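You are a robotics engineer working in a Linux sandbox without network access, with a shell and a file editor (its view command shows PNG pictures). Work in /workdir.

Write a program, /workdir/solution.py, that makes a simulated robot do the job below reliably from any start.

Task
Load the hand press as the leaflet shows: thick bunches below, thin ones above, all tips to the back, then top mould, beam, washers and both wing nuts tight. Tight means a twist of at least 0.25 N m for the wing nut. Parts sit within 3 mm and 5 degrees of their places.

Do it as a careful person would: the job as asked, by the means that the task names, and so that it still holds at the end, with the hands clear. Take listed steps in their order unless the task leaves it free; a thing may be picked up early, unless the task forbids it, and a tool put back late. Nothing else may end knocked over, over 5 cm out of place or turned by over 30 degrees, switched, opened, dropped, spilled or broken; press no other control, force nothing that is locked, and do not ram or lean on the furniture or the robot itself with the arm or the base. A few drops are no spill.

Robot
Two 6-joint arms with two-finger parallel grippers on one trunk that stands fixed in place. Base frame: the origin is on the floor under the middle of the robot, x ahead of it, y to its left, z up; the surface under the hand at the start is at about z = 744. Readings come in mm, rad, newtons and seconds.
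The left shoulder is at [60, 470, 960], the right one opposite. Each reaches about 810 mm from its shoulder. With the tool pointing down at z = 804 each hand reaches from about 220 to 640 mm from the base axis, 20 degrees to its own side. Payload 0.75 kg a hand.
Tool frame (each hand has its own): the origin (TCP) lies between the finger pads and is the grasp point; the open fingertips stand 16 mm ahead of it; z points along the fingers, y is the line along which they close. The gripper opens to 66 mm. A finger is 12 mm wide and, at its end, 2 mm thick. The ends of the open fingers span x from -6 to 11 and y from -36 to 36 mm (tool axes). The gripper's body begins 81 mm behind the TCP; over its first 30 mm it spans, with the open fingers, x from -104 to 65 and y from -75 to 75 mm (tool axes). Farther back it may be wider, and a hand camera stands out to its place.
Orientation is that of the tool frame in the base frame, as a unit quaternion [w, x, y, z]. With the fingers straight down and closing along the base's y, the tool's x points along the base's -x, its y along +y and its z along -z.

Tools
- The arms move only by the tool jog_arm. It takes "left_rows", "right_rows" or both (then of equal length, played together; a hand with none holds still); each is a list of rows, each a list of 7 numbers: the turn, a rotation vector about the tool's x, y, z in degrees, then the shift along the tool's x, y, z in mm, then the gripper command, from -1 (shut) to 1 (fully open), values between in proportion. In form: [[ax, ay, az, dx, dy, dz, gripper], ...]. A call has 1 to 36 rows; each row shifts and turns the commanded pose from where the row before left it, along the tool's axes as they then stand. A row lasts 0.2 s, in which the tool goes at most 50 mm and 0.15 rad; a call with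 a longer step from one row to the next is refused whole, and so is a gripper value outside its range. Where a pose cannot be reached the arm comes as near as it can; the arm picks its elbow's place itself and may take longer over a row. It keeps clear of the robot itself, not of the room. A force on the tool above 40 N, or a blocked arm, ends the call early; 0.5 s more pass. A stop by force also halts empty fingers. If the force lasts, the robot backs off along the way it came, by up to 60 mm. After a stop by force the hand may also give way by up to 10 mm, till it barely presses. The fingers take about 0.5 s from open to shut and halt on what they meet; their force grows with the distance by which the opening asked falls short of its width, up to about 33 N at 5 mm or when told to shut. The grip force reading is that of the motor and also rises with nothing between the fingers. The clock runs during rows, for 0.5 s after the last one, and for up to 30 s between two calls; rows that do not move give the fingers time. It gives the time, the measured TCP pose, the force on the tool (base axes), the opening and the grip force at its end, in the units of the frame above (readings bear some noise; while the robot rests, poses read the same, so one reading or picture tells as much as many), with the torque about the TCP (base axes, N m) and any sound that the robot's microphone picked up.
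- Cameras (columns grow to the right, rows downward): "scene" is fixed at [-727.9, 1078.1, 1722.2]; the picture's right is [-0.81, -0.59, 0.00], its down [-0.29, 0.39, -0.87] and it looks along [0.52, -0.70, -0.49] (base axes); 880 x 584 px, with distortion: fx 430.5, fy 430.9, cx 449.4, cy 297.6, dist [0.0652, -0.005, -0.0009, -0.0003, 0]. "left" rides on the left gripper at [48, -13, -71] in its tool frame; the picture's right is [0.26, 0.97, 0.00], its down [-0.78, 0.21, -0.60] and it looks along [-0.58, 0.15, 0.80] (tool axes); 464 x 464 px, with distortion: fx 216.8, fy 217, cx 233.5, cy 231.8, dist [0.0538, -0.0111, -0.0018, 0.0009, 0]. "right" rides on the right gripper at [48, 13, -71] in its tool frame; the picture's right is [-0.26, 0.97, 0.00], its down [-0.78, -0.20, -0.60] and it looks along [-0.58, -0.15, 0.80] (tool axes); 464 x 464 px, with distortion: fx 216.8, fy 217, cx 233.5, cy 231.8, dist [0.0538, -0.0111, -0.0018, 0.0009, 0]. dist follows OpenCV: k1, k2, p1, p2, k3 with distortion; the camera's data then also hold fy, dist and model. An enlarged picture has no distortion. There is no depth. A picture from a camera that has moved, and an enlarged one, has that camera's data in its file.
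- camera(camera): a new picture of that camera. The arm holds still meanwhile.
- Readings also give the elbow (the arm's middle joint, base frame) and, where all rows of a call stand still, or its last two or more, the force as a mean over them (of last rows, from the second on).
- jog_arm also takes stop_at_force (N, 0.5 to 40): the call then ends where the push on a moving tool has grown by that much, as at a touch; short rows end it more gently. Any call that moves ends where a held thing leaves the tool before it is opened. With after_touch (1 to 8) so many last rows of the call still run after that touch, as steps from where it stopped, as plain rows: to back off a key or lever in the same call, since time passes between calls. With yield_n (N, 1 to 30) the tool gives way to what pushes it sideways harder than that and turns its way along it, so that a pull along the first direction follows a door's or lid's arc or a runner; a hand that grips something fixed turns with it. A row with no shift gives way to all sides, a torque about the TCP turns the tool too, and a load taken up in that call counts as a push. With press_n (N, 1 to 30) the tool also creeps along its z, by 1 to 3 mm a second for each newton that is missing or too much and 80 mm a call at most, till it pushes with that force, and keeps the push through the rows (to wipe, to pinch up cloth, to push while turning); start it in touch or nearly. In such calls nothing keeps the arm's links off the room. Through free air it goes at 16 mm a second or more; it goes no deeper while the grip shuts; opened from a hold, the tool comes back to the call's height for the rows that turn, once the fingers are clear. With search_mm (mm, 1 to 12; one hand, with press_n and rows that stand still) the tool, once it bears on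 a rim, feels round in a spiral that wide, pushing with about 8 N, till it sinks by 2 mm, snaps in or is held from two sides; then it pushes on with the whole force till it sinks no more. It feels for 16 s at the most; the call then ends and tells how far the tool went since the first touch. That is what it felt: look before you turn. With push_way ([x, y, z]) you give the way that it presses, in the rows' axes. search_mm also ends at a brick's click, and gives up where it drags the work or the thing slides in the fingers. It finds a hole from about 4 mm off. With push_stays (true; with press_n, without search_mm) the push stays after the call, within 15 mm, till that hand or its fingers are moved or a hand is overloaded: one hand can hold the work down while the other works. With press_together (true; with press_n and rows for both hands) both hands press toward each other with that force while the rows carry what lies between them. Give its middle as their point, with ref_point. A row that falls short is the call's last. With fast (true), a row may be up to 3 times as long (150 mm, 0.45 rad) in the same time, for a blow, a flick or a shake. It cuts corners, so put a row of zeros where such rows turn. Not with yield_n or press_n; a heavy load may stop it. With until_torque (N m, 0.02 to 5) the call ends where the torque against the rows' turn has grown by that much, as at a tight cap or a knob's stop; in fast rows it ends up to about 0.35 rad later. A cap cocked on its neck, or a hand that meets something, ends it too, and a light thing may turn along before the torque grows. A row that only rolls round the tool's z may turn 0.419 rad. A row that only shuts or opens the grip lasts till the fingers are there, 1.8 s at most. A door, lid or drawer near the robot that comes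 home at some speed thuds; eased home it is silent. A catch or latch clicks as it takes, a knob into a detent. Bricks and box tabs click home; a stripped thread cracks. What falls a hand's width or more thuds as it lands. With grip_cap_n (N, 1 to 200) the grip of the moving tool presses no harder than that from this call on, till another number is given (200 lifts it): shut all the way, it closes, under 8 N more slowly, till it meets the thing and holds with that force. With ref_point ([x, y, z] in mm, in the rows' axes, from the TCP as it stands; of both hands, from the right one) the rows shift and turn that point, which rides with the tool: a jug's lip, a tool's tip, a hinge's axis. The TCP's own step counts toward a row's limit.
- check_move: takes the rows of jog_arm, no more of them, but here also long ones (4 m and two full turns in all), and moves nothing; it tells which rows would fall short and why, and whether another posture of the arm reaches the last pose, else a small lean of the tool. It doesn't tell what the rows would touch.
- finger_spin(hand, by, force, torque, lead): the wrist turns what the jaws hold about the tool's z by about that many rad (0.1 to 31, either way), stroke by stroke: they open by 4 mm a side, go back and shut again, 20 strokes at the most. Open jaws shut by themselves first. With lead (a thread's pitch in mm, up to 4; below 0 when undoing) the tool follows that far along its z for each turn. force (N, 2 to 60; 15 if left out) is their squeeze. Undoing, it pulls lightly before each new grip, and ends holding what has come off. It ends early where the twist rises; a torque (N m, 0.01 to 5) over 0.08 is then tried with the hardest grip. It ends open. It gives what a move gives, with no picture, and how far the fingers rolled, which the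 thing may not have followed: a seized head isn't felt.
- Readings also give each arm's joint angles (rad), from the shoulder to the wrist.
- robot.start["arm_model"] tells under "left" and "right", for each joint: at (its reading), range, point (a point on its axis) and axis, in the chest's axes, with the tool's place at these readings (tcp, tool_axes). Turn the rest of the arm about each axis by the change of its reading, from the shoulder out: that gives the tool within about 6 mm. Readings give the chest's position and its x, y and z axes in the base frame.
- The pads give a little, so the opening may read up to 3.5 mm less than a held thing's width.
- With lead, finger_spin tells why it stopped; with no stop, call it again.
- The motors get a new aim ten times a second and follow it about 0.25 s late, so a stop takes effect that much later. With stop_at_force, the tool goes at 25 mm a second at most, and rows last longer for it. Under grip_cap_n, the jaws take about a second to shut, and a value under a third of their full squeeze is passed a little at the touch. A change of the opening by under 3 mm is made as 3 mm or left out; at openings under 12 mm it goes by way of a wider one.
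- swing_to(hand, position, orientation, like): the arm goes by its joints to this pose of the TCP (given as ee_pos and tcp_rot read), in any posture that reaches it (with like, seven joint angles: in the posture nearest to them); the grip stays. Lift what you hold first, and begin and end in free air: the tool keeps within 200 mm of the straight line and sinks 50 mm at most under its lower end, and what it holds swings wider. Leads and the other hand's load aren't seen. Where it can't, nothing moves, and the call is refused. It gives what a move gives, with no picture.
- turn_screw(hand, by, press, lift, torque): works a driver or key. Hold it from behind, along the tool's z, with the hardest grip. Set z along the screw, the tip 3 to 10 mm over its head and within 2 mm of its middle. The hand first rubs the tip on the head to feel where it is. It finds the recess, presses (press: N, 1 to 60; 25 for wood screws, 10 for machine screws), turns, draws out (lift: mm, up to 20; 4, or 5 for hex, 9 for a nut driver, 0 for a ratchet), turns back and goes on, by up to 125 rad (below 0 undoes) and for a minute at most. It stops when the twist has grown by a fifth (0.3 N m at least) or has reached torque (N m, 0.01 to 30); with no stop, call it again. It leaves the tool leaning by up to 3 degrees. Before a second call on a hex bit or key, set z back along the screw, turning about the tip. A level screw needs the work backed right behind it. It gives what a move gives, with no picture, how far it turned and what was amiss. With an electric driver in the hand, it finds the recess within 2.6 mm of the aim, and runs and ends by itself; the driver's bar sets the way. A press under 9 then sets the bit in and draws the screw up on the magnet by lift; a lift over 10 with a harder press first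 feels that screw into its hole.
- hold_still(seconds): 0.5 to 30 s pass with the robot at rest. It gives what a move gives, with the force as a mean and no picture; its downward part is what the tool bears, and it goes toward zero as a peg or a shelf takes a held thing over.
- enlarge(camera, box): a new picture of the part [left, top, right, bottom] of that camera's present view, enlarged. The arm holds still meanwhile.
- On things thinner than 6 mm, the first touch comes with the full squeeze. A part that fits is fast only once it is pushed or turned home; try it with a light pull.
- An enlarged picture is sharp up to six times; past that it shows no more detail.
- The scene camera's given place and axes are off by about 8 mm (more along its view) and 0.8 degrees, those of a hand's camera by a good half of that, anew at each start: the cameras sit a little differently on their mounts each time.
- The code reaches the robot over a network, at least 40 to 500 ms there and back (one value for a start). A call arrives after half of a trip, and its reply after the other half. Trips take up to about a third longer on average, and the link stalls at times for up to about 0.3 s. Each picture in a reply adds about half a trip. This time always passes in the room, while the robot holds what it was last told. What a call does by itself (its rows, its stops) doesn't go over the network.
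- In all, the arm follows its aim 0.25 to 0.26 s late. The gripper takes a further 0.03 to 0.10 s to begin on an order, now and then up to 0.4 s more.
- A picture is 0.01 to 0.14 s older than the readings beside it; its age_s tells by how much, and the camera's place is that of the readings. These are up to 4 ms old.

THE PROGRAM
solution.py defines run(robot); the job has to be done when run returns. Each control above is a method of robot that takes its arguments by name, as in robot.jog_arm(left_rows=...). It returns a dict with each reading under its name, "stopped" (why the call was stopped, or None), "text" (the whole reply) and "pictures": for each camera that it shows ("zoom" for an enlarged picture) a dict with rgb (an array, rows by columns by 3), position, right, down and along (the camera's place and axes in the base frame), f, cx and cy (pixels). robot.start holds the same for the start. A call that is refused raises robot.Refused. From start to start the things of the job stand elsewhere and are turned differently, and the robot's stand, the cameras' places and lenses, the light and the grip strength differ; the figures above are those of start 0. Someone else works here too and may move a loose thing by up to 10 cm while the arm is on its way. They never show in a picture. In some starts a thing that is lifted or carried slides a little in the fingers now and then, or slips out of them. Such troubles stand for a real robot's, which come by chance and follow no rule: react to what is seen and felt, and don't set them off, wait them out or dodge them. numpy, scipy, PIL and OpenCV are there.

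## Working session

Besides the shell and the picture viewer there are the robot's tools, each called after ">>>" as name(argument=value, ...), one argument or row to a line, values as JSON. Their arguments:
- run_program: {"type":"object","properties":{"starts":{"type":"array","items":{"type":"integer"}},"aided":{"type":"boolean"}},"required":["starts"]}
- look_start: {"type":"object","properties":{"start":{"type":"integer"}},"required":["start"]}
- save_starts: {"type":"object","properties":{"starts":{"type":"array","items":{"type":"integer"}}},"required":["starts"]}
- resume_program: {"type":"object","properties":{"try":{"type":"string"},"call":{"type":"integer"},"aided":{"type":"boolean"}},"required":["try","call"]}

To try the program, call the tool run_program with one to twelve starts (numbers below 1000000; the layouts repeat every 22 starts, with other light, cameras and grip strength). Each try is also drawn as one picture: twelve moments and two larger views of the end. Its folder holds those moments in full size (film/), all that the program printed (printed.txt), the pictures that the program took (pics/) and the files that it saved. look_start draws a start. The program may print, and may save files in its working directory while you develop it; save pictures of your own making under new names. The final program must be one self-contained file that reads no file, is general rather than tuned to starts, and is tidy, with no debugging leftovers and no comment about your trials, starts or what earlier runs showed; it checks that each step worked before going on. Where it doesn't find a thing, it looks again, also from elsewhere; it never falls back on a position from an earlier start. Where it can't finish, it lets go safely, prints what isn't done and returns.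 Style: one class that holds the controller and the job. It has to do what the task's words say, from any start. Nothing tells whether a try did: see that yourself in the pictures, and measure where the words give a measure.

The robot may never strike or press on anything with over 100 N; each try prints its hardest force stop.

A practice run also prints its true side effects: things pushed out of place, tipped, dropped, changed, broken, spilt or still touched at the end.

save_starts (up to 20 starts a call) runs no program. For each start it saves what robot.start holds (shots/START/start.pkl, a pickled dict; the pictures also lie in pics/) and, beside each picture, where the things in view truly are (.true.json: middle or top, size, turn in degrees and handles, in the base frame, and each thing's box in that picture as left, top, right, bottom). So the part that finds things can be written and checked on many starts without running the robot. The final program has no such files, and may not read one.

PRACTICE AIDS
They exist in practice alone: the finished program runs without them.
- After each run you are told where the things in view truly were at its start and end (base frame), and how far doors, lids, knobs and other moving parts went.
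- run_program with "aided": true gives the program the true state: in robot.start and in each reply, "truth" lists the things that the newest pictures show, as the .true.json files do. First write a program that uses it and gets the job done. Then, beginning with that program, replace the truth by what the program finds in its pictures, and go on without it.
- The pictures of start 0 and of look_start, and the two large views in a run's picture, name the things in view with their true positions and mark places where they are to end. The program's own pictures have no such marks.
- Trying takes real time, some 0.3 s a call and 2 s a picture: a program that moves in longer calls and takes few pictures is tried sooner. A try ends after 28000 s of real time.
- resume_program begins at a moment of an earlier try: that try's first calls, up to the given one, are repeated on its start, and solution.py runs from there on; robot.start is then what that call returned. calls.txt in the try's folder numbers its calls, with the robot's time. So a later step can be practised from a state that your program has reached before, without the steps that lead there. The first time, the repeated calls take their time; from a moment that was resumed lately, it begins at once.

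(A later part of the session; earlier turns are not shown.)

```bash
cd /workdir/dev && cat parts/05_util* parts/07_shapes*
```

```text
def rot_x(a):
    c, s = np.cos(a), np.sin(a)
    return np.array([[1, 0, 0], [0, c, -s], [0, s, c]])


def rot_y(a):
    c, s = np.cos(a), np.sin(a)
    return np.array([[c, 0, s], [0, 1, 0], [-s, 0, c]])


def rot_z(a):
    c, s = np.cos(a), np.sin(a)
    return np.array([[c, -s, 0], [s, c, 0], [0, 0, 1]])


def rot(vector):
    """The rotation matrix of a rotation vector."""
    return cv2.Rodrigues(np.array(vector, float))[0]


def rotvec(matrix):
    return Rotation.from_matrix(matrix[:3, :3]).as_rotvec()


def frame(position=(0, 0, 0), rotation=np.eye(3)):
    pose = np.eye(4)
    pose[:3, :3] = rotation
    pose[:3, 3] = position
    return pose


def inverse(pose):
    return frame(-pose[:3, 3] @ pose[:3, :3], pose[:3, :3].T)


def apply(pose, points):
    return np.asarray(points, float) @ pose[:3, :3].T + pose[:3, 3]


def moved(pose, shift=(0, 0, 0), turn=(0, 0, 0)):
    """The pose shifted, and turned about its own origin, both in base axes."""
    return frame(pose[:3, 3] + shift, rot(turn) @ pose[:3, :3])


def gap(start, goal):
    """The shift and the turn that `moved` needs to get from one pose to another."""
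    return np.r_[goal[:3, 3] - start[:3, 3], rotvec(goal[:3, :3] @ start[:3, :3].T)]


def blend(start, goal, share):
    step = gap(start, goal) * share
    return moved(start, step[:3], step[3:])


def norm(vectors):
    return np.linalg.norm(vectors, axis=-1)


def unit(vectors):
    vectors = np.asarray(vectors, float)
    return vectors / (norm(vectors)[..., None] + 1e-12)


def skew(vectors):
    """The cross-product matrix of each vector."""
    return np.cross(np.eye(3), np.asarray(vectors)[..., None, :])


def lever(arm):
    """Carries a small shift and turn about one point over to a point that lies `arm` from it."""
    return np.block([[np.eye(3), -skew(arm)], [np.zeros((3, 3)), np.eye(3)]])


def leeway(spread, pose=np.eye(4)):
    """The likely shifts and turns of something, given along a pose's axes, as columns in base axes."""
    return block_diag(pose[:3, :3], pose[:3, :3]) * spread


def wrap(angle, period=2 * np.pi):
    return (angle + period / 2) % period - period / 2


def heading(vector):
    return np.arctan2(vector[1], vector[0])


def level(pose, height):
    """The pose set flat at a height."""
    return frame([*pose[:2, 3], height], rot_z(heading(pose[:3, 0])))


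def slanted(tools, angle):
    """Poses of the tool, turned about the upright through its fingertips."""
    turned = frame(rotation=rot_z(angle)) @ tools
    turned[..., 3] += (tools - turned) @ (0, 0, 8, 1)
    return turned


def leading(flags):
    """How many flags are set before the first that is not."""
    return int(np.argmin([*flags, False]))


def smooth(path):
    """Which steps of a joint path are within reach and free of jumps."""
    return np.abs(np.diff(path, axis=0)).max(1) < 0.5


def totals(index, values, count=None):
    """The sum of the values that share each index."""
    sums = np.zeros((count or index.max() + 1, *values.shape[1:]))
    np.add.at(sums, index, values)
    return sums


def grid(low, high, step, height):
    """Places on a level, with x along the columns and y along the rows."""
    xs, ys = (np.arange(low[k], high[k], step, dtype=float) for k in (0, 1))
    return np.stack(np.broadcast_arrays(xs, ys[:, None], height), -1)


def sample(image, pixels, mode=cv2.INTER_LINEAR):
    return cv2.remap(image, np.asarray(pixels, np.float32), None, mode)


def tone(colours):
    return np.log(np.add(colours, 8, dtype=np.float32))


def alike(tones, shape):
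    """How near, from 0 to 1, tones are to a shape's colour. Hue counts more than warmth or brightness."""
    odds = (tones - tone(shape.colour)) @ np.array([[-16, 32, -16], [6, 0, -6], [0, 4, 0]]).T
    return np.exp(-np.sum(odds ** 2, -1) / (10 if shape.matt else 25))


def pointing(bearing, lean, roll):
    """The tool pointing down, leaned out towards a bearing, and rolled about itself."""
    return rot_z(bearing) @ rot_y(-lean) @ DOWN @ rot_z(roll)



LOOKS = np.array([frame(rotation=pointing(*np.radians([bearing, lean, roll]))) for lean in range(0, 61, 15)
                  for bearing in range(0, 360 if lean else 1, 30) for roll in range(0, 360, 30)])

# A thing's edges are samples, each a row of: point, tangent, the wall that hangs from the edge,
# and a radius (for the outline of a round body, whose point lies on its axis).

def polygon(corners, height, wall, spacing=10.0):
    """The edges of a level face. Counter-clockwise for a solid, clockwise for a hollow."""
    corners, rows = np.array(corners, float), []
    for a, b in zip(corners, np.roll(corners, -1, 0)):
        count = max(1, int(norm(b - a) / spacing))
        rows += [[*(a + (b - a) * (k + 1) / (count + 1)), height, *unit(b - a), 0, 0, 0, -wall, 0]
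                 for k in range(count)]
    return np.array(rows)


def rectangle(x, half_x, half_y, height, wall):
    return polygon([[x - half_x, -half_y], [x + half_x, -half_y], [x + half_x, half_y],
                    [x - half_x, half_y]], height, wall)


def circle(x, radius, height, wall, count=12):
    """The rim of a level disc or, with a negative radius, of a hole."""
    return np.array([[x + abs(radius) * np.cos(a), radius * np.sin(a), height, -np.sin(a),
                      np.sign(radius) * np.cos(a), 0, 0, 0, -wall, 0]
                     for a in np.arange(count) * 2 * np.pi / count])


def flanks(x, heights, radii):
    """Both outlines of an upright round body."""
    radii = np.broadcast_to(radii, len(heights))
    return np.array([[x, 0, z, 0, 0, side, 0, 0, 0, r] for z, r in zip(heights, radii)
                     for side in (1, -1)])


def eared_board(ear, height):
    half = np.array([[-111, -75], [111, -75], [111, -20], [ear, -20], [ear, 20], [111, 20]])
    return polygon([*half, *-half], height, height)


def holes(height):
    return np.vstack([circle(x, -5.5, height, height) for x in ROD_X])


def grooves(half, height):
    return np.vstack([polygon([[x - half, -66], [x - half, 43], [x - 0.86 * half, 52], [x - 3, 66],
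                               [x + 3, 66], [x + 0.86 * half, 52], [x + half, 43], [x + half, -66]],
                              height, 12) for x in GROOVE_X])


def wings():
    """The outlines of both faces of a wing nut's wings."""
    upright = rot_x(np.pi / 2)
    right, left = np.array(WING), np.array(WING[::-1]) * [-1, 1]
    face = np.vstack([polygon(corners, 1.75, 3.5, 2.5) for corners in (right, left)])
    face = face[np.abs(face[:, 0]) > 11]
    return np.vstack([face @ block_diag(*[turn.T] * 3, 1) for turn in (upright, rot_z(np.pi) @ upright)])


def solid(corners, planes=None):
    """A convex solid: its corners, the planes of its faces, and the box round it."""
    corners = np.array(corners, float)
    if planes is None:
        planes = np.unique(ConvexHull(corners).equations.round(5), axis=0)
    return Record(corners=corners, planes=planes, bounds=np.concatenate([corners.min(0), -corners.max(0)]))


def placed(solids, pose):
    back = inverse(pose)
    return [solid(apply(pose, s.corners), s.planes @ back) for s in solids]


def distance(body, points):
    """How far points lie outside a solid; a little less than that near its edges."""
    return (body.planes[:, :3] @ np.atleast_2d(points).T + body.planes[:, 3:]).max(0)


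def block(low, high):
    return solid(list(product(*zip(low, high))))


def box(x, half_x, half_y, top):
    return block((x - half_x, -half_y, 0), (x + half_x, half_y, top))


def lathe(x, profile, count=12):
    """An upright round solid, from its heights and radii."""
    return solid([[x + r * np.cos(a), r * np.sin(a), z] for z, r in profile
                  for a in np.arange(count) * 2 * np.pi / count])


def skin(solids, spacing):
    """Points that cover the faces of some solids."""
    points = []
    for body in solids:
        points.append(body.corners)
        for triangle in body.corners[ConvexHull(body.corners).simplices]:
            count = int(2 * norm(np.ptp(triangle, axis=0)) / spacing) + 1
            shares = [(i, j, count - i - j) for i in range(count + 1) for j in range(count + 1 - i)]
            points.append(np.array(shares) @ triangle / count)
    points = np.vstack(points)
    return points[np.unique(points // spacing, axis=0, return_index=True)[1]]


# The gripper in the tool's frame: the finger on the +y side when shut, and the body behind it.
FINGER = solid([[x, y, z] for z, xs, ys in [(16, (-1, 10), (0, 2.5)), (-52, (-25, 25), (7, 28)),
                                            (-75, (-25, 24), (9, 31))] for x in xs for y in ys])
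PALM = [block((-22, -75, -112), (22, 75, -78)), block((-104, -22, -135), (-22, 22, -88)),
        block((22, -28, -112), (65, 28, -78)), block((-35, -38, -235), (35, 38, -112))]
FINGER_SKIN = np.vstack([skin([FINGER], 9), *(p for p in skin([FINGER], 3) if p[2] > 2)])
PALM_SKIN = np.vstack([skin(PALM[:3], 14), skin(PALM[3:], 30)])
PAD = np.array([(x, 0, 16 - back) for back in np.arange(0, 45, 0.5) for x in np.arange(-15, 20, 0.5)
                if -1 - 0.3 * back <= x <= 10 + 0.2 * back])
FOREARM_SOLID = block((-40, -40, -40), (40, 40, FOREARM))
PLATFORM = block((-200, -612, 745), (172, 612, 848))


def pinches(yaws, low, face, width, wide, place=(0, 0), cost=0.0, sink=0.0, most=63, step=7, rest=np.eye(4), firm=True):
    """Holds at every lean, as poses of the tool in a thing's frame.

    The fingers close across `place`, along y turned by each yaw, from `wide` to `width`. They
    reach down to the height `low` and touch the thing between the two heights of `face`. Their
    last `sink` mm go into a hollow or press on the ground. All this is for the thing at `rest`.
    """
    holds = []
    for lean in np.radians(np.arange(-most, most + 1, step)):
        turn = rot_y(-lean) @ DOWN
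        pad = PAD @ turn.T
        rise = low - pad[:, 2].min()
        touch = pad[(pad[:, 2] + rise >= face[0]) & (pad[:, 2] + rise <= face[1])]
        holds += [Record(pose=inverse(rest) @ frame((*place, 0), rot_z(yaw)) @ frame((-touch[:, 0].mean(), 0, rise), turn),
                         width=width, wide=wide, sink=sink, cost=cost + lean ** 2, firm=firm) for yaw in np.radians(yaws)]
    return holds


def turns(axis, degrees):
    return [frame(rotation=rot(axis * angle)) for angle in np.radians(degrees)]


def shape(edges, solids, spacing=9.0, holds=(), twins=(np.eye(4),), loose=(4, 4, 1, 0.005, 0.005, 0.02), drop=0, matt=False, holes=(), tilts=(0,), slide=(3, 0.7, 2, 0.02, 0.1, 0.02), **more):
    """A kind of thing. `twins` are the turns that leave it looking the same."""
    holds = [hold for hold in holds
             if min(distance(body, apply(hold.pose, PALM_SKIN)).min() for body in solids) > 5]
    points = skin(solids, spacing)
    return Record(edges=np.vstack(edges), solids=solids, skin=points, middle=(points.min(0) + points.max(0)) / 2, holds=holds,
                  size=norm(np.ptp(points, axis=0)) / 2, loose=loose, twins=np.array(twins), drop=drop, matt=matt, tilts=tilts, slide=slide, holes=np.outer(holes, X), **more)


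def bunch(radius, colour, tint):
    """A bunch about its middle, with its tip towards +y."""
    heights, laid = np.r_[-60:38:6, 40:64:2.5], rot_x(-np.pi / 2)
    profile = np.array([(-65, 1), (34, 1), (42, 0.92), (50, 0.75), (58, 0.5), (65, 0.2)]) * (1, radius)
    edges = np.vstack([flanks(0, heights, np.interp(heights, *zip(*profile))),
                       circle(0, -radius, -65, -100, 24), circle(0, 0.2 * radius, 65, 10, 8)])
    holds = [hold for y in (0, -17, 17, -34, 34, 43, -50)
             for hold in pinches((90, -90), -4.5, (-1, 1), 2 * radius, 2 * radius + 8, (0, y), abs(y / 17) ** 3)]
    holds += pinches((90, -90), -1.5, (-1, 1), 2 * radius, 2 * radius + 8, cost=60, sink=2)
    return shape([edges @ block_diag(*[laid.T] * 3, 1)], placed([lathe(0, profile)], frame(rotation=laid)),
                 5, holds, turns(Y, np.arange(0, 360, 10)), radius=radius, weight=0.2, squeeze=5, drop=10, matt=True, lies_on=("rack", "board", "press", "middle mould"), colour=colour, tint=tint, spot=(radius, 63),
                 rests=[moved(turn, radius * Z) for turn in turns(Z, (0, 180))], loose=(4, 4, 3, 0.07, 0.07, 0.06))


MAT, PALE, ORANGE = (75, 73, 71), (230, 218, 180), (220, 175, 125)
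BROWN, RED, GREEN, WHITE = (130, 88, 68), (175, 60, 58), (58, 90, 72), (215, 212, 208)
WING = [(9, 2), (16, 4.2), (25, 14.5), (24.8, 20), (21.5, 24), (15.5, 23.3), (8, 12)]
ON_EDGE = turns(X, (27.8, -27.8)) @ frame(-10 * Z)
LYING = frame((0, 12, 10.5), rot_x(1.93))

NUT_GRIPS = pinches([0], 2, (10, 20), 19, OPEN, most=70, step=2)

SHAPES = {
    "leaflet": shape(
        [rectangle(0, 218, 155, 0, 1) @ block_diag(*[rot_x(-np.pi / 3)] * 3, 1) + np.r_[0, 17.5, 134, [0] * 7]],
        [solid([[x, y, z] for x in (-218, 218) for y, z in ((-60, 0), (95, 270), (160, 0))])], 40,
        patches=[(0, 218, 60, WHITE)]),
    "rack": shape([rectangle(0, 109, 70, 8, 8)],
                  [box(0, 109, 70, 8), *(block((-106, y - 4, 0), (106, y + 4, 15)) for y in (-34, 34))], 20,
                  patches=[(0, 109, 70, PALE)]),
    "board": shape([rectangle(0, 125, 30, 8, 8)], [box(0, 125, 30, 8)], 20, patches=[(0, 125, 30, PALE)]),
    "press": shape(
        [rectangle(0, 111, 75, 36, 24), grooves(10.75, 36),
         *(flanks(x, np.arange(40, 101, 5), 5) for x in ROD_X), *(circle(x, 4, ROD_TOP, 3, 20) for x in ROD_X)],
        [box(0, 162, 85, 12), box(0, 111, 75, 36), *(lathe(x, [(0, 5), (ROD_TOP - 3, 5), (ROD_TOP, 4)]) for x in ROD_X)],
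        patches=[(0, 162, 85, GREEN), (0, 111, 75, PALE)]),
    "middle mould": shape(
        [eared_board(172, 26), holes(26), grooves(8.7, 26)], [box(0, 111, 75, 26), box(0, 172, 20, 26)],
        holds=pinches((90, -90), 18, (19, 23), 17.2, 32, sink=10) + [
            hold for x in GROOVE_X[1:5] for hold in pinches((90, -90), 18, (19, 23), 52.2, OPEN, (x, 0), abs(x) / 2, 10)],
        patches=[(0, 172, 20, ORANGE), (0, 111, 75, ORANGE)], holes=ROD_X, weight=4.7, squeeze=200),
    "top mould": shape(
        [eared_board(150, 18), holes(18), *(rectangle(x, 12.7, 67.5, 34, 16) for x in RIB_X)],
        [box(0, 111, 75, 18), box(0, 150, 20, 18), *(box(x, 12.7, 67.5, 34) for x in RIB_X)],
        holds=[hold for x, y in ((0, 0), (0, -25), (0, 25), (-85, 0), (85, 0))
               for hold in pinches((90, -90), 21, (21, 34), 25.5, 42, (x, y), abs(x) / 4 + abs(y) / 8)], patches=[(0, 150, 20, PALE), (0, 111, 75, PALE), *((x, 12.7, 67.5, BROWN) for x in RIB_X)],
        holes=ROD_X, weight=4.7, squeeze=200),
    "beam": shape(
        [rectangle(0, 150, 19, 20, 20), holes(20)], [box(0, 150, 19, 20)],
        holds=[hold for x in range(-90, 91, 10) for hold in pinches([0], 5, (0, 20), 38, 54, (x, 0), abs(x) / 25 + (x / 65) ** 10)]
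        + [hold for x, rest in product((-50, -40, -30, 30, 40, 50), ON_EDGE)
           for hold in pinches([0], -7, (-1, 1), 43, 57, (x, 0), 6, most=35, rest=rest)], drop=6,
        twins=turns(Z, (0, 180)), patches=[(0, 150, 19, RED)], holes=ROD_X, weight=1.5, squeeze=200),
    "washer": shape(
        [circle(0, 15, 2.5, 2.5, 32), circle(0, -5.3, 2.5, 2.5, 16)], [lathe(0, [(0, 15), (2.5, 15)], 16)], 4,
        holds=pinches([0], -3, (-1, 2), 29, 40, sink=4, most=49), twins=turns(Z, np.arange(0, 360, 10)), slide=(2, 0.5, 2, 0.02, 0.3, 0.02), holes=[0], weight=0.1, squeeze=200,
        matt=True, lies_on=(*LAYERS, "rack", "board"), colour=(222, 216, 212), tint=(-3, -3, 7), spot=(15, 15), rests=[frame(), frame(8 * Z)], loose=(4, 4, 3, 0.03, 0.03, 0.001)),
    "wing nut": shape(
        [wings(), circle(0, 8.5, 12, 12, 20), circle(0, -5, 12, 12, 16), circle(0, -10.5, 0, -12, 20),
         circle(0, 5, 0, -12, 16), flanks(0, [2, 4, 6, 8, 10], [10.2, 9.8, 9.5, 9.2, 8.8])],
        [lathe(0, [(0, 10.5), (12, 8.5)], 16),
         *(solid([[side * x, y, z] for x, z in WING for y in (-2, 2)]) for side in (1, -1))], 4,
        holds=pinches([0], 2.5, (2, 12), 20, 34) + pinches([90], 11, (14.5, 20), 50, 62, cost=15, firm=False)
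        + [hold for dip in (0, -5, 5) for hold in pinches(
            (90, -90), -2 - abs(dip), (1 - abs(dip), 5), 50, 62, (0, -4), 20 + abs(dip), 5, 49,
            rest=frame(rotation=rot_y(dip / 25)) @ LYING, firm=False)],
        twins=turns(Z, (0, 180)), holes=[0], weight=0.3, squeeze=200, lies_on=(*LAYERS, "rack", "board"), colour=(122, 96, 52), tint=(-4, 9, -5), spot=(10, 27),
        rests=[turn @ rest for turn in turns(Z, (68, 90, 112, -79, -101)) for rest in (
            frame(), frame(rotation=rot_x(0.45)), frame(rotation=rot_y(0.35)), LYING)],
        tilts=(0, 0.45, 1.93), loose=(4, 4, 4, 0.2, 0.2, 0.15)),
    "thick bunch": bunch(10.0, (102, 75, 55), (5, -5, 0)),
    "thin bunch": bunch(8.0, (173, 133, 77), (0, 3.5, -3.5)),
}
```

```bash
cd /workdir/dev && cat parts/10_arm* parts/45_find*
```

```text
class Trouble(Exception):
    """A step did not work."""


class Thing:
    """Something on the table. `screens` are the solids that may hide it from a camera."""

    def __init__(self, kind, pose):
        self.kind, self.shape, self.pose = kind, SHAPES[kind], pose
        self.screens, self.matt, self.done = [], self.shape.matt, False

    @property
    def middle(self):
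        return apply(self.pose, self.shape.middle)


class PressLoader:
    """The controller for both arms and the job of loading the press."""

    def __init__(self, robot):
        self.robot = robot
        self.reading = dict(robot.start)
        self.arms = {}
        for hand in HANDS:
            model = robot.start["arm_model"][hand]
            shoulder = np.round(np.add(model["point"][1], robot.start["chest position"]))
            arm = Record(shoulder=shoulder, limits=np.array(model["range"])[JOINTS] + np.outer(SPARE, (1, -1)),
                         error=np.zeros(len(ARM_SPREAD)), load=0.0,
                         grip=OPEN, held=None)
            self.arms[hand] = arm
            arm.q = self.read_joints(hand)
            tool = self.chain(hand, arm.q)[0]
            arm.command = frame(tool[:3, 3] + 9 * Z, DOWN)
            camera = self.stated_pose(robot.start["pictures"][hand])
            arm.mount = inverse(tool) @ camera
            arm.lens = self.optics(robot.start["pictures"][hand])
            side = SIDE[hand]
            arm.survey = [self.solve(hand, frame((x, y * side, z), pointing(*np.radians([bearing * side, lean, roll * side]))))
                          for x, y, z, bearing, lean, roll in SURVEY]
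        self.table = USUAL_TABLE
        self.things, self.mishaps = [], []

    # ------------------------------------------------------------------ kinematics

    def chain(self, hand, q):
        """The tool's pose as the motors see it, and a point and the axis of each joint."""
        sign, shoulder = -SIDE[hand], self.arms[hand].shoulder
        waist = rot_z(sign * q[0])
        elbow = shoulder + waist @ rot_y(q[1]) @ UPPER_ARM
        forearm = waist @ rot_y(q[1] + q[2]) @ rot_z(sign * q[3])
        wrist = elbow + FOREARM * forearm[:, 2]
        tool = forearm @ rot_y(q[4]) @ rot_z(sign * q[5])
        points = np.array([shoulder, shoulder, elbow, wrist, wrist, wrist])
        axes = np.array([sign * Z, waist[:, 1], waist[:, 1], sign * forearm[:, 2], forearm[:, 1],
                         sign * tool[:, 2]])
        return frame(wrist + WRIST * tool[:, 2], tool), points, axes

    def base_error(self, hand, error):
        shoulder, tilt = self.arms[hand].shoulder, rot([error[15], error[16], 0])
        return frame(shoulder + error[12:15] - tilt @ shoulder, tilt)

    def tool_at(self, hand, q, error=None):
        """Where the tool truly is at these joint readings."""
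        error = self.arms[hand].error if error is None else error
        return self.base_error(hand, error) @ self.chain(hand, q + error[:6])[0]

    def tool(self, hand):
        return self.tool_at(hand, self.arms[hand].q)

    def mount(self, hand, error=None):
        """The hand camera's true pose in the tool's frame."""
        error = self.arms[hand].error if error is None else error
        return moved(self.arms[hand].mount, error[6:9], error[9:12])

    def solve_all(self, hand, poses, flex):
        """The joint readings that truly put the tool at each pose, or NaN where it is out of reach.

        The sign of `flex` says which way the wrist is to be bent.
        """
        arm, sign, flex = self.arms[hand], -SIDE[hand], np.sign(flex)
        poses = inverse(self.base_error(hand, arm.error)) @ poses
        wrist = poses[:, :3, 3] - WRIST * poses[:, :3, 2] - arm.shoulder
        upper, crank = norm(UPPER_ARM), np.arctan2(UPPER_ARM[0], UPPER_ARM[2])
        cosine = np.clip((norm(wrist) ** 2 - upper ** 2 - FOREARM ** 2) / (2 * upper * FOREARM), -1, 1)
        bend, waist = np.arccos(cosine), heading(wrist.T)
        lean = (np.arctan2(norm(wrist[:, :2]), wrist[:, 2])
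                - np.arctan2(FOREARM * np.sin(bend), upper + FOREARM * cosine))
        m = Rotation.from_euler("zy", -np.c_[waist, lean + bend]).as_matrix() @ poses[:, :3, :3]
        q = np.c_[sign * waist, lean - crank, bend + crank, sign * heading(flex * m[:, :, 2].T),
                  flex * np.arccos(np.clip(m[:, 2, 2], -1, 1)),
                  sign * np.arctan2(flex * m[:, 2, 1], -flex * m[:, 2, 0])] - arm.error[:6]
        within = np.all((q > arm.limits[:, 0]) & (q < arm.limits[:, 1]), 1)
        q[~within | (np.abs(cosine) > 0.997) | (flex * q[:, 4] < 0.15)] = np.nan
        return q

    def solve(self, hand, pose, flex=1):
        q = self.solve_all(hand, pose[None], flex)[0]
        return None if np.isnan(q[0]) else q

    def read_joints(self, hand):
        """The joint angles, sharpened by the finer readings of the tool's and the elbow's places."""
        q = np.array(self.reading[hand + "_joint angles"])[JOINTS]
        pose, points, axes = self.chain(hand, q)
        turn = Rotation.from_quat(np.roll(self.reading[hand + "_tcp_rot"], -1)).as_matrix()
        elbow = np.cross(axes, points[2] - points).T * [1, 1, 0, 0, 0, 0]
        slopes = np.vstack([np.cross(axes, pose[:3, 3] - points).T, axes.T, elbow, np.eye(6)])
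        misses = np.r_[gap(pose, frame(self.reading[hand + "_ee_pos"], turn)),
                       self.reading[hand + "_elbow"] - points[2], np.zeros(6)]
        noise = np.repeat([0.05, 0.0007, 0.05, 0.0006, 0.0006], 3)
        return q + np.linalg.lstsq(slopes / noise[:, None], misses / noise, rcond=None)[0]

    # ------------------------------------------------------------------ motion

    def call(self, name, **arguments):
        try:
            reply = getattr(self.robot, name)(**arguments)
        except self.robot.Refused as refusal:
            raise Trouble(str(refusal)) from refusal
        if "left_ee_pos" in reply:
            self.reading = reply
            for hand, arm in self.arms.items():
                arm.q = self.read_joints(hand)
                if arm.held:
                    arm.held.pose = self.tool(hand) @ arm.hold
        return reply

    def opening(self, hand):
        return self.reading[hand + "_opening"]

    def row(self, hand, pose):
        """The jog row that takes a hand's commanded pose to this one."""
        arm = self.arms[hand]
        step = inverse(arm.command) @ pose
        turn, shift = np.degrees(rotvec(step)).round(1), step[:3, 3].round(1)
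        arm.command = arm.command @ frame(shift, rot(np.radians(turn)))
        return np.r_[turn, shift, 2 * arm.grip / OPEN - 1].tolist()

    def drive(self, aims, **options):
        """Plays joint aims on one or both hands, a row each unless that is too far."""
        poses = [[self.arms[hand].command for hand in aims]]
        for joints in zip(*aims.values()):
            pairs = [(last, self.chain(hand, q)[0]) for last, hand, q in zip(poses[-1], aims, joints)]
            count = 1 + int(np.max(norm([gap(*pair).reshape(2, 3) for pair in pairs]) / (48, 0.14)))
            poses += [[blend(*pair, (k + 1) / count) for pair in pairs] for k in range(count)]
        for first in range(1, len(poses), 36):
            rows = {hand + "_rows": [self.row(hand, step[k]) for step in poses[first:first + 36]] for k, hand in enumerate(aims)}
            reply = self.call("jog_arm", **rows, **options)
            if reply["stopped"] or "out of reach" in reply["text"]:
                for hand in aims:
                    arm = self.arms[hand]
                    arm.command = self.chain(hand, self.aim(hand, arm.q, 0))[0]
                raise Trouble(reply["stopped"] or "the arm fell short")

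    def aim(self, hand, q, way):
        """The aim that brings the joints to q against the arm's weight, its load and its friction."""
        arm = self.arms[hand]
        tool, points, axes = self.chain(hand, q)
        sag = (SAG * np.cross(axes, apply(tool, -100 * Z) - points)[:, 2]
               + arm.load / STIFFNESS * np.cross(axes, tool[:3, 3] - points)[:, 2])
        return q + sag + way * (SLACK + np.abs(sag) * [0, 0.52, 0, 0, 0, 0])

    def follow(self, paths, free=True, rest=0, **options):
        """Follows joint paths. In free air, what is missed at the end corrects later aims."""
        aims, ways = {}, {}
        for hand, path in paths.items():
            path = self.eased(self.arms[hand], path, free) if len(paths) == 1 else path
            ways[hand] = self.friction_ways(self.arms[hand].q, path)
            aims[hand] = [self.aim(hand, q, way) for q, way in zip(path, ways[hand])]
            aims[hand] += aims[hand][-1:] * rest
        self.drive(aims, **options)
        for hand, path in paths.items():
            arm, aim = self.arms[hand], aims[hand][-1]
            if free and np.abs(path[-1] - arm.q).max() < 0.2:
                miss = 0.6 * np.abs(ways[hand][-1]) * np.clip(path[-1] - arm.q, -0.03, 0.03)
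                arm.command = arm.command @ inverse(self.chain(hand, aim)[0]) @ self.chain(hand, aim - miss)[0]

    @staticmethod
    def eased(arm, path, free):
        """A path on which a stretched arm goes slowly and does not move shoulder and elbow against each other.

        Their friction together would read as a force that stops the arm, so the rising one goes first.
        """
        steps = [arm.q]
        for a, b in zip([arm.q, *path], path):
            for q in np.linspace(a, b, 2 + int(abs(b[2] - a[2]) / (0.25 if free and min(a[2], b[2]) > 0.95 + 0.07 * arm.load else 0.05)))[1:]:
                step = (q - steps[-1]) * (0, 1, 1, 0, 0, 0)
                if free and step[1] * step[2] < 0 and q[2] < (0.8 + 0.09 * arm.load if step[2] > 0 else 0.72):
                    steps += [np.where(step > 0, steps[-1], q)] * 2 + [q]
                steps.append(q)
        return steps[1:]

    @staticmethod
    def friction_ways(start, path, width=0.0015):
        """For each step and joint, the side (-1 to 1) from which the joint is being dragged."""
        way, ways = np.zeros(6), []
        for step in np.diff([start, *path], axis=0):
            way = np.clip(way + step / width, -1, 1)
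            if step[1:3].any():
                way[1:3] = np.where(step[1:3] != 0, way[1:3], 0.7 * way[2:0:-1])
            ways.append(way)
        return np.array(ways)

    def joint_line(self, hand, start, goal, count=None):
        """A straight path in joint space, in steps that fit into jog rows."""
        return list(np.linspace(start, goal, (count or self.row_count(hand, start, goal)) + 1)[1:])

    def row_count(self, hand, start, goal):
        poses = [self.chain(hand, q)[0] for q in np.linspace(start, goal, 7)]
        steps = np.array([gap(a, b) for a, b in zip(poses, poses[1:])])
        return int(6 * max(norm(steps[:, :3]).max() / 26, norm(steps[:, 3:]).max() / 0.1)) + 1


    def straight(self, hand, start, goal, step=25.0):
        """A straight path of the tool from joint angles to a pose."""
        begin, path = self.tool_at(hand, start), [start]
        way = gap(begin, goal)
        count = int(max(norm(way[:3]) / step, norm(way[3:]) / 0.08)) + 1
        for share in np.arange(1, count + 1) / count:
            q = self.solve(hand, blend(begin, goal, share), start[4])
                raise Trouble("a pose is out of reach")
            path.append(q)
        return path[1:]

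    def persist(self, hand, find_path, **options):
        """Follows a path, and finds it anew after a stop by the joints' friction."""
        for attempt in range(4):
            path = find_path()
            try:
                return self.follow({hand: path}, **options)
            except Trouble as trouble:
                if attempt == 3 or not self.still_holds(hand):
                    raise trouble

    def still_holds(self, hand):
        arm = self.arms[hand]
        return not arm.held or self.opening(hand) > 0.6 * arm.way.hold.width

    def glide(self, hand, goal, step=25.0, **options):
        self.persist(hand, lambda: self.straight(hand, self.arms[hand].q, goal, step), **options)

    def settle(self, hand, goal, across=1.0, height=1.5, tries=5):
        """Brings the tool to a pose and corrects it till it is that near."""
        held = self.arms[hand].held
        span = 0.7 * held.shape.size if held else 40
        for tried in range(tries + 1):
            miss = gap(self.tool(hand), goal)
            if tried > 1 and norm(miss[:3]) > 13:
                raise Trouble("the hand is held up")
            if tried == tries or max(norm(miss[:2]), norm(miss[3:]) * span) < across and abs(miss[2]) < height:
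                return
            self.glide(hand, goal, 12, rest=1)

    def bear(self, hand, wrenches, **options):
        """Leans on what the tool touches with each force (N) and torque (N mm) in turn, a row each."""
        q = self.arms[hand].q
        tool, points, axes = self.chain(hand, q)
        torques = wrenches @ np.vstack([np.cross(axes, tool[:3, 3] - points).T, axes.T]) / STIFFNESS
        self.drive({hand: [self.aim(hand, q, np.clip(lean / 0.003, -1, 1)) + lean for lean in torques]}, **options)

    def set_grip(self, hand, opening, rows=3, **options):
        self.arms[hand].grip = opening
        still = [0.0] * 6 + [2 * opening / OPEN - 1]
        self.call("jog_arm", **{hand + "_rows": [still] * rows}, **options)


    # ------------------------------------------------------------------ finding things

    def top_view(self, views, places):
        """The colours of a grid of places in the views that are nearest to them."""
        tones, weights = 1e-6 * tone(MAT), 1e-6
        for view in views:
            pixels = self.project(view, places)
            weight = (sample(view.free, pixels, cv2.INTER_NEAREST)
                      * (300 / norm(places - view.pose[:3, 3])) ** 10)[..., None]
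            tones, weights = tones + weight * tone(sample(view.rgb, pixels)), weights + weight
        return np.float32(np.exp(tones / weights) - 8)

    @staticmethod
    def match_patches(shape, places, colours, foot):
        """The pose at which a flat thing's coloured patches best match a top view."""
        step = places[0, 1, 0] - places[0, 0, 0]
        reach = int((np.hypot(*shape.patches[0][1:3]) + 20) / step)
        window = step * grid((-reach,) * 2, (reach + 1,) * 2, 1, 0)[..., :2]
        grey = colours.mean(2, keepdims=True)
        padded = cv2.copyMakeBorder(colours - 0.6 * grey, *[reach] * 4, cv2.BORDER_REPLICATE)
        padded += np.random.default_rng(0).normal(0, 4, padded.shape).astype(np.float32)
        found, upright = [], shape is SHAPES["leaflet"]
        for yaw in np.radians(np.arange(-120, -56, 4) if upright else np.arange(-180, 0, 4)):
            local = window @ rot_z(yaw)[:2, :2]
            model, mask = np.full((*window.shape[:2], 3), MAT, np.float32), np.zeros(window.shape[:2], bool)
            for x, half_x, half_y, colour in shape.patches:
                outside = (np.abs(local - (x, 0)) - (half_x, half_y)).max(2)
                model += np.clip(0.5 - outside / step, 0, 1)[..., None] * (colour - model)
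                mask |= outside < 16
            if upright:
                mask &= local[..., 1] < 0
            model -= 0.6 * model.mean(2, keepdims=True)
            scores = cv2.matchTemplate(padded, model, cv2.TM_CCOEFF_NORMED, mask=mask.astype(np.uint8))
            _, score, _, (column, row) = cv2.minMaxLoc(scores)
            found.append((score, frame([*places[row, column, :2], foot], rot_z(yaw))))
        return max(found, key=lambda f: f[0])[1]

    def ground(self, places, things, margin=0):
        """The height of the table, or of the highest of these things, at each place."""
        heights = np.full(places.shape[:-1], self.table)
        for thing in things:
            flat = inverse(level(thing.pose, 0))
            local = apply(flat, places)[..., :2]
            for body in placed(thing.shape.solids, flat @ thing.pose):
                low, high = body.corners.min(0), body.corners.max(0)
                under = np.all((local > low[:2] - margin) & (local < high[:2] + margin), -1)
                heights[under] = np.maximum(heights[under], high[2])
        return heights

    def grounded(self, shape, pose):
        """The pose, raised out of the table if it has been measured too low."""
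        return moved(pose, max(self.table - np.percentile(apply(pose, shape.skin)[:, 2], 5), 0) * Z)

    def resting(self, thing, pose, below):
        """The pose in which a thing comes to lie on the things below it."""
        flat, points = level(pose, self.table), thing.shape.skin
        rises = self.ground(apply(flat, points), below) - self.table - points[:, 2]
        faces = ConvexHull([*np.c_[points[:, :2], rises], -100 * Z]).equations
        face = max(faces[faces[:, 2] > 0.3], key=lambda face: face[3] / face[2])
        return flat @ frame(-face[3] / face[2] * Z, rot(np.cross(Z, face[:3]) * (1, thing.kind in LAYERS, 0)))

    def of_kind(self, *kinds):
        return [thing for thing in self.things if thing.kind in kinds]

    def on_bench(self, places, margin=0):
        """Which places lie over the bench to which the press is bolted."""
        return np.all(np.abs(apply(inverse(self.press.pose), places)[..., :2]) + margin < BENCH, -1)

    def bench_grid(self, step, middle=np.zeros(3), span=np.inf):
        """A grid just over the bench, or over its part round a place."""
        corners = apply(self.press.pose, box(0, *BENCH, 1).corners)
        return grid(np.maximum(corners.min(0) - 30, middle - span), np.minimum(corners.max(0) + 30, middle + span),
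                    step, self.table + 10)

    def find_flat(self, thing, views, places, foot=0.0):
        """Finds a large flat thing that lies this high over the table. What stands higher is painted out first."""
        others = [other for other in self.of_kind(*FLAT) if other is not thing]
        colours = self.top_view(views, places + foot * Z)
        colours[self.ground(places, others, 4) > self.table + foot + 1] = MAT
        pose = self.match_patches(thing.shape, places, colours, self.table + foot)
        return self.best_fit(thing, [pose], views, leeway(ROUGH), 20)

    @staticmethod
    def spots(shape, places, colours, open_, count):
        """The level poses at which a top view best shows a blot of a small thing's size and tint."""
        step, (radius, half) = places[0, 1, 0] - places[0, 0, 0], shape.spot
        reach, tint = int((half + 10) / step), tone(colours) @ np.float32(shape.tint)
        window = step * grid((-reach,) * 2, (reach + 1,) * 2, 1, 0)[..., :2]
        yaws, scores = np.radians(np.arange(0, 180, 5 if half > radius else 180)), []
        for yaw in yaws:
            local = window @ rot_z(yaw)[:2, :2]
            outside = norm(np.maximum(np.abs(local) - (0, half - radius), 0)) - radius
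            quarters = [np.all(local * signs >= 0, 2) for signs in product((1, -1), repeat=2)]
            parts = [(quarter & (outside < -1), quarter & (outside > 1) & (outside < 8)) for quarter in quarters]
            contrasts = [cv2.filter2D(tint, -1, inner / inner.sum() - ring / ring.sum()) for inner, ring in parts]
            scores.append((np.mean(contrasts, 0) + np.min(contrasts, 0)) / 2)
        best, turn, found = np.max(scores, 0) * open_, yaws[np.argmax(scores, 0)], []
        while len(found) < count and best.max() > 0.15:
            cell = np.unravel_index(best.argmax(), best.shape)
            pose = frame(places[cell], rot_z(turn[cell]))
            found.append((best[cell], pose))
            best[np.all(np.abs(apply(inverse(pose), places)[..., :2]) < (1.7 * radius, half + 10), 2)] = 0
        return found

    def nearest_views(self, views, place, count=5):
        """The views that show a place largest."""
        showing = [view for view in views
                   if sample(view.free, self.project(view, [[place]]), cv2.INTER_NEAREST).any()]
        return sorted(showing, key=lambda view: norm(view.pose[:3, 3] - place) / view.focal[0])[:count]

    def likeness(self, thing, pose, views):
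        """How well, from 0 to 1, the colour that views show at a pose suits a thing."""
        points = apply(pose, 0.8 * thing.shape.skin + 0.2 * thing.shape.middle)
        pixels = [self.project(view, [points]) for view in views]
        colours = [sample(view.rgb, at)[sample(view.free, at) > 0] for view, at in zip(views, pixels)]
        return alike(tone(np.vstack([*colours, MAT])).mean(0), thing.shape)

    def find_small(self, thing, views, places, count, overhang=-6):
        """Fits of a small thing to its likeliest spots that no other thing takes up, the best first.

        The bench's rim looks like a bunch, but for going on beyond its ends.
        """
        shape, fits, others = thing.shape, [], [other for other in self.things if other is not thing]
        below = [other for other in others if other.kind in shape.lies_on]
        beside = [other for other in others if other not in below]
        places = np.dstack([places[..., :2], self.ground(places, below, overhang) + 9])
        colours = self.top_view(views, places)
        open_ = (self.on_bench(places) * (self.ground(places, beside, shape.spot[0] - 4) == self.table)
                 * cv2.dilate(alike(tone(colours), shape), np.ones((9, 9))))
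        thing.screens = self.obstacles([thing, *self.of_kind("rack", "board")])
        for score, spot in self.spots(shape, places, colours, open_, count + 12):
            near, heights = self.nearest_views(views, spot[:3, 3]), self.ground(apply(spot, shape.skin), below)
            if not near or sum(fit.worth > min(0.24, 0.25 * score) for fit in fits) >= count:
                continue
            spot = level(spot, np.minimum(heights, np.median(heights) + 12).mean())
            guesses = list(spot @ shape.rests)
            if overhang > 0 and thing.kind in BUNCHES:
                guesses = [self.resting(thing, guess @ frame(along * Y), below) for guess in guesses for along in (-15, 0, 15)]
            fit = self.best_fit(thing, guesses, near, leeway(shape.loose, spot))
            own, *beyond = (self.likeness(thing, fit.pose @ frame(along * Y), near) for along in (0, -125, 125))
            fit.worth = (score * fit.share * fit.met / len(shape.edges) / len(near)
                         * (own - 0.4 * sum(beyond) * (thing.kind in BUNCHES) * ~self.on_bench(spot[:3, 3], 45)))
            fit.pose = self.grounded(shape, fit.pose)
            fits = self.distinct(thing, sorted([*fits, fit], key=lambda fit: -fit.worth))
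        return fits

    def distinct(self, thing, fits):
        """The fits that are neither another known thing nor the same as an earlier fit."""
        taken, kept = [other.middle for other in self.of_kind(*SMALL) if other is not thing], []
        for fit in fits:
            if all(distance(thing.shape.solids[0], apply(inverse(fit.pose), place))[0] > 3 for place in taken):
                taken.append(apply(fit.pose, thing.shape.middle))
                kept.append(fit)
        return kept
```

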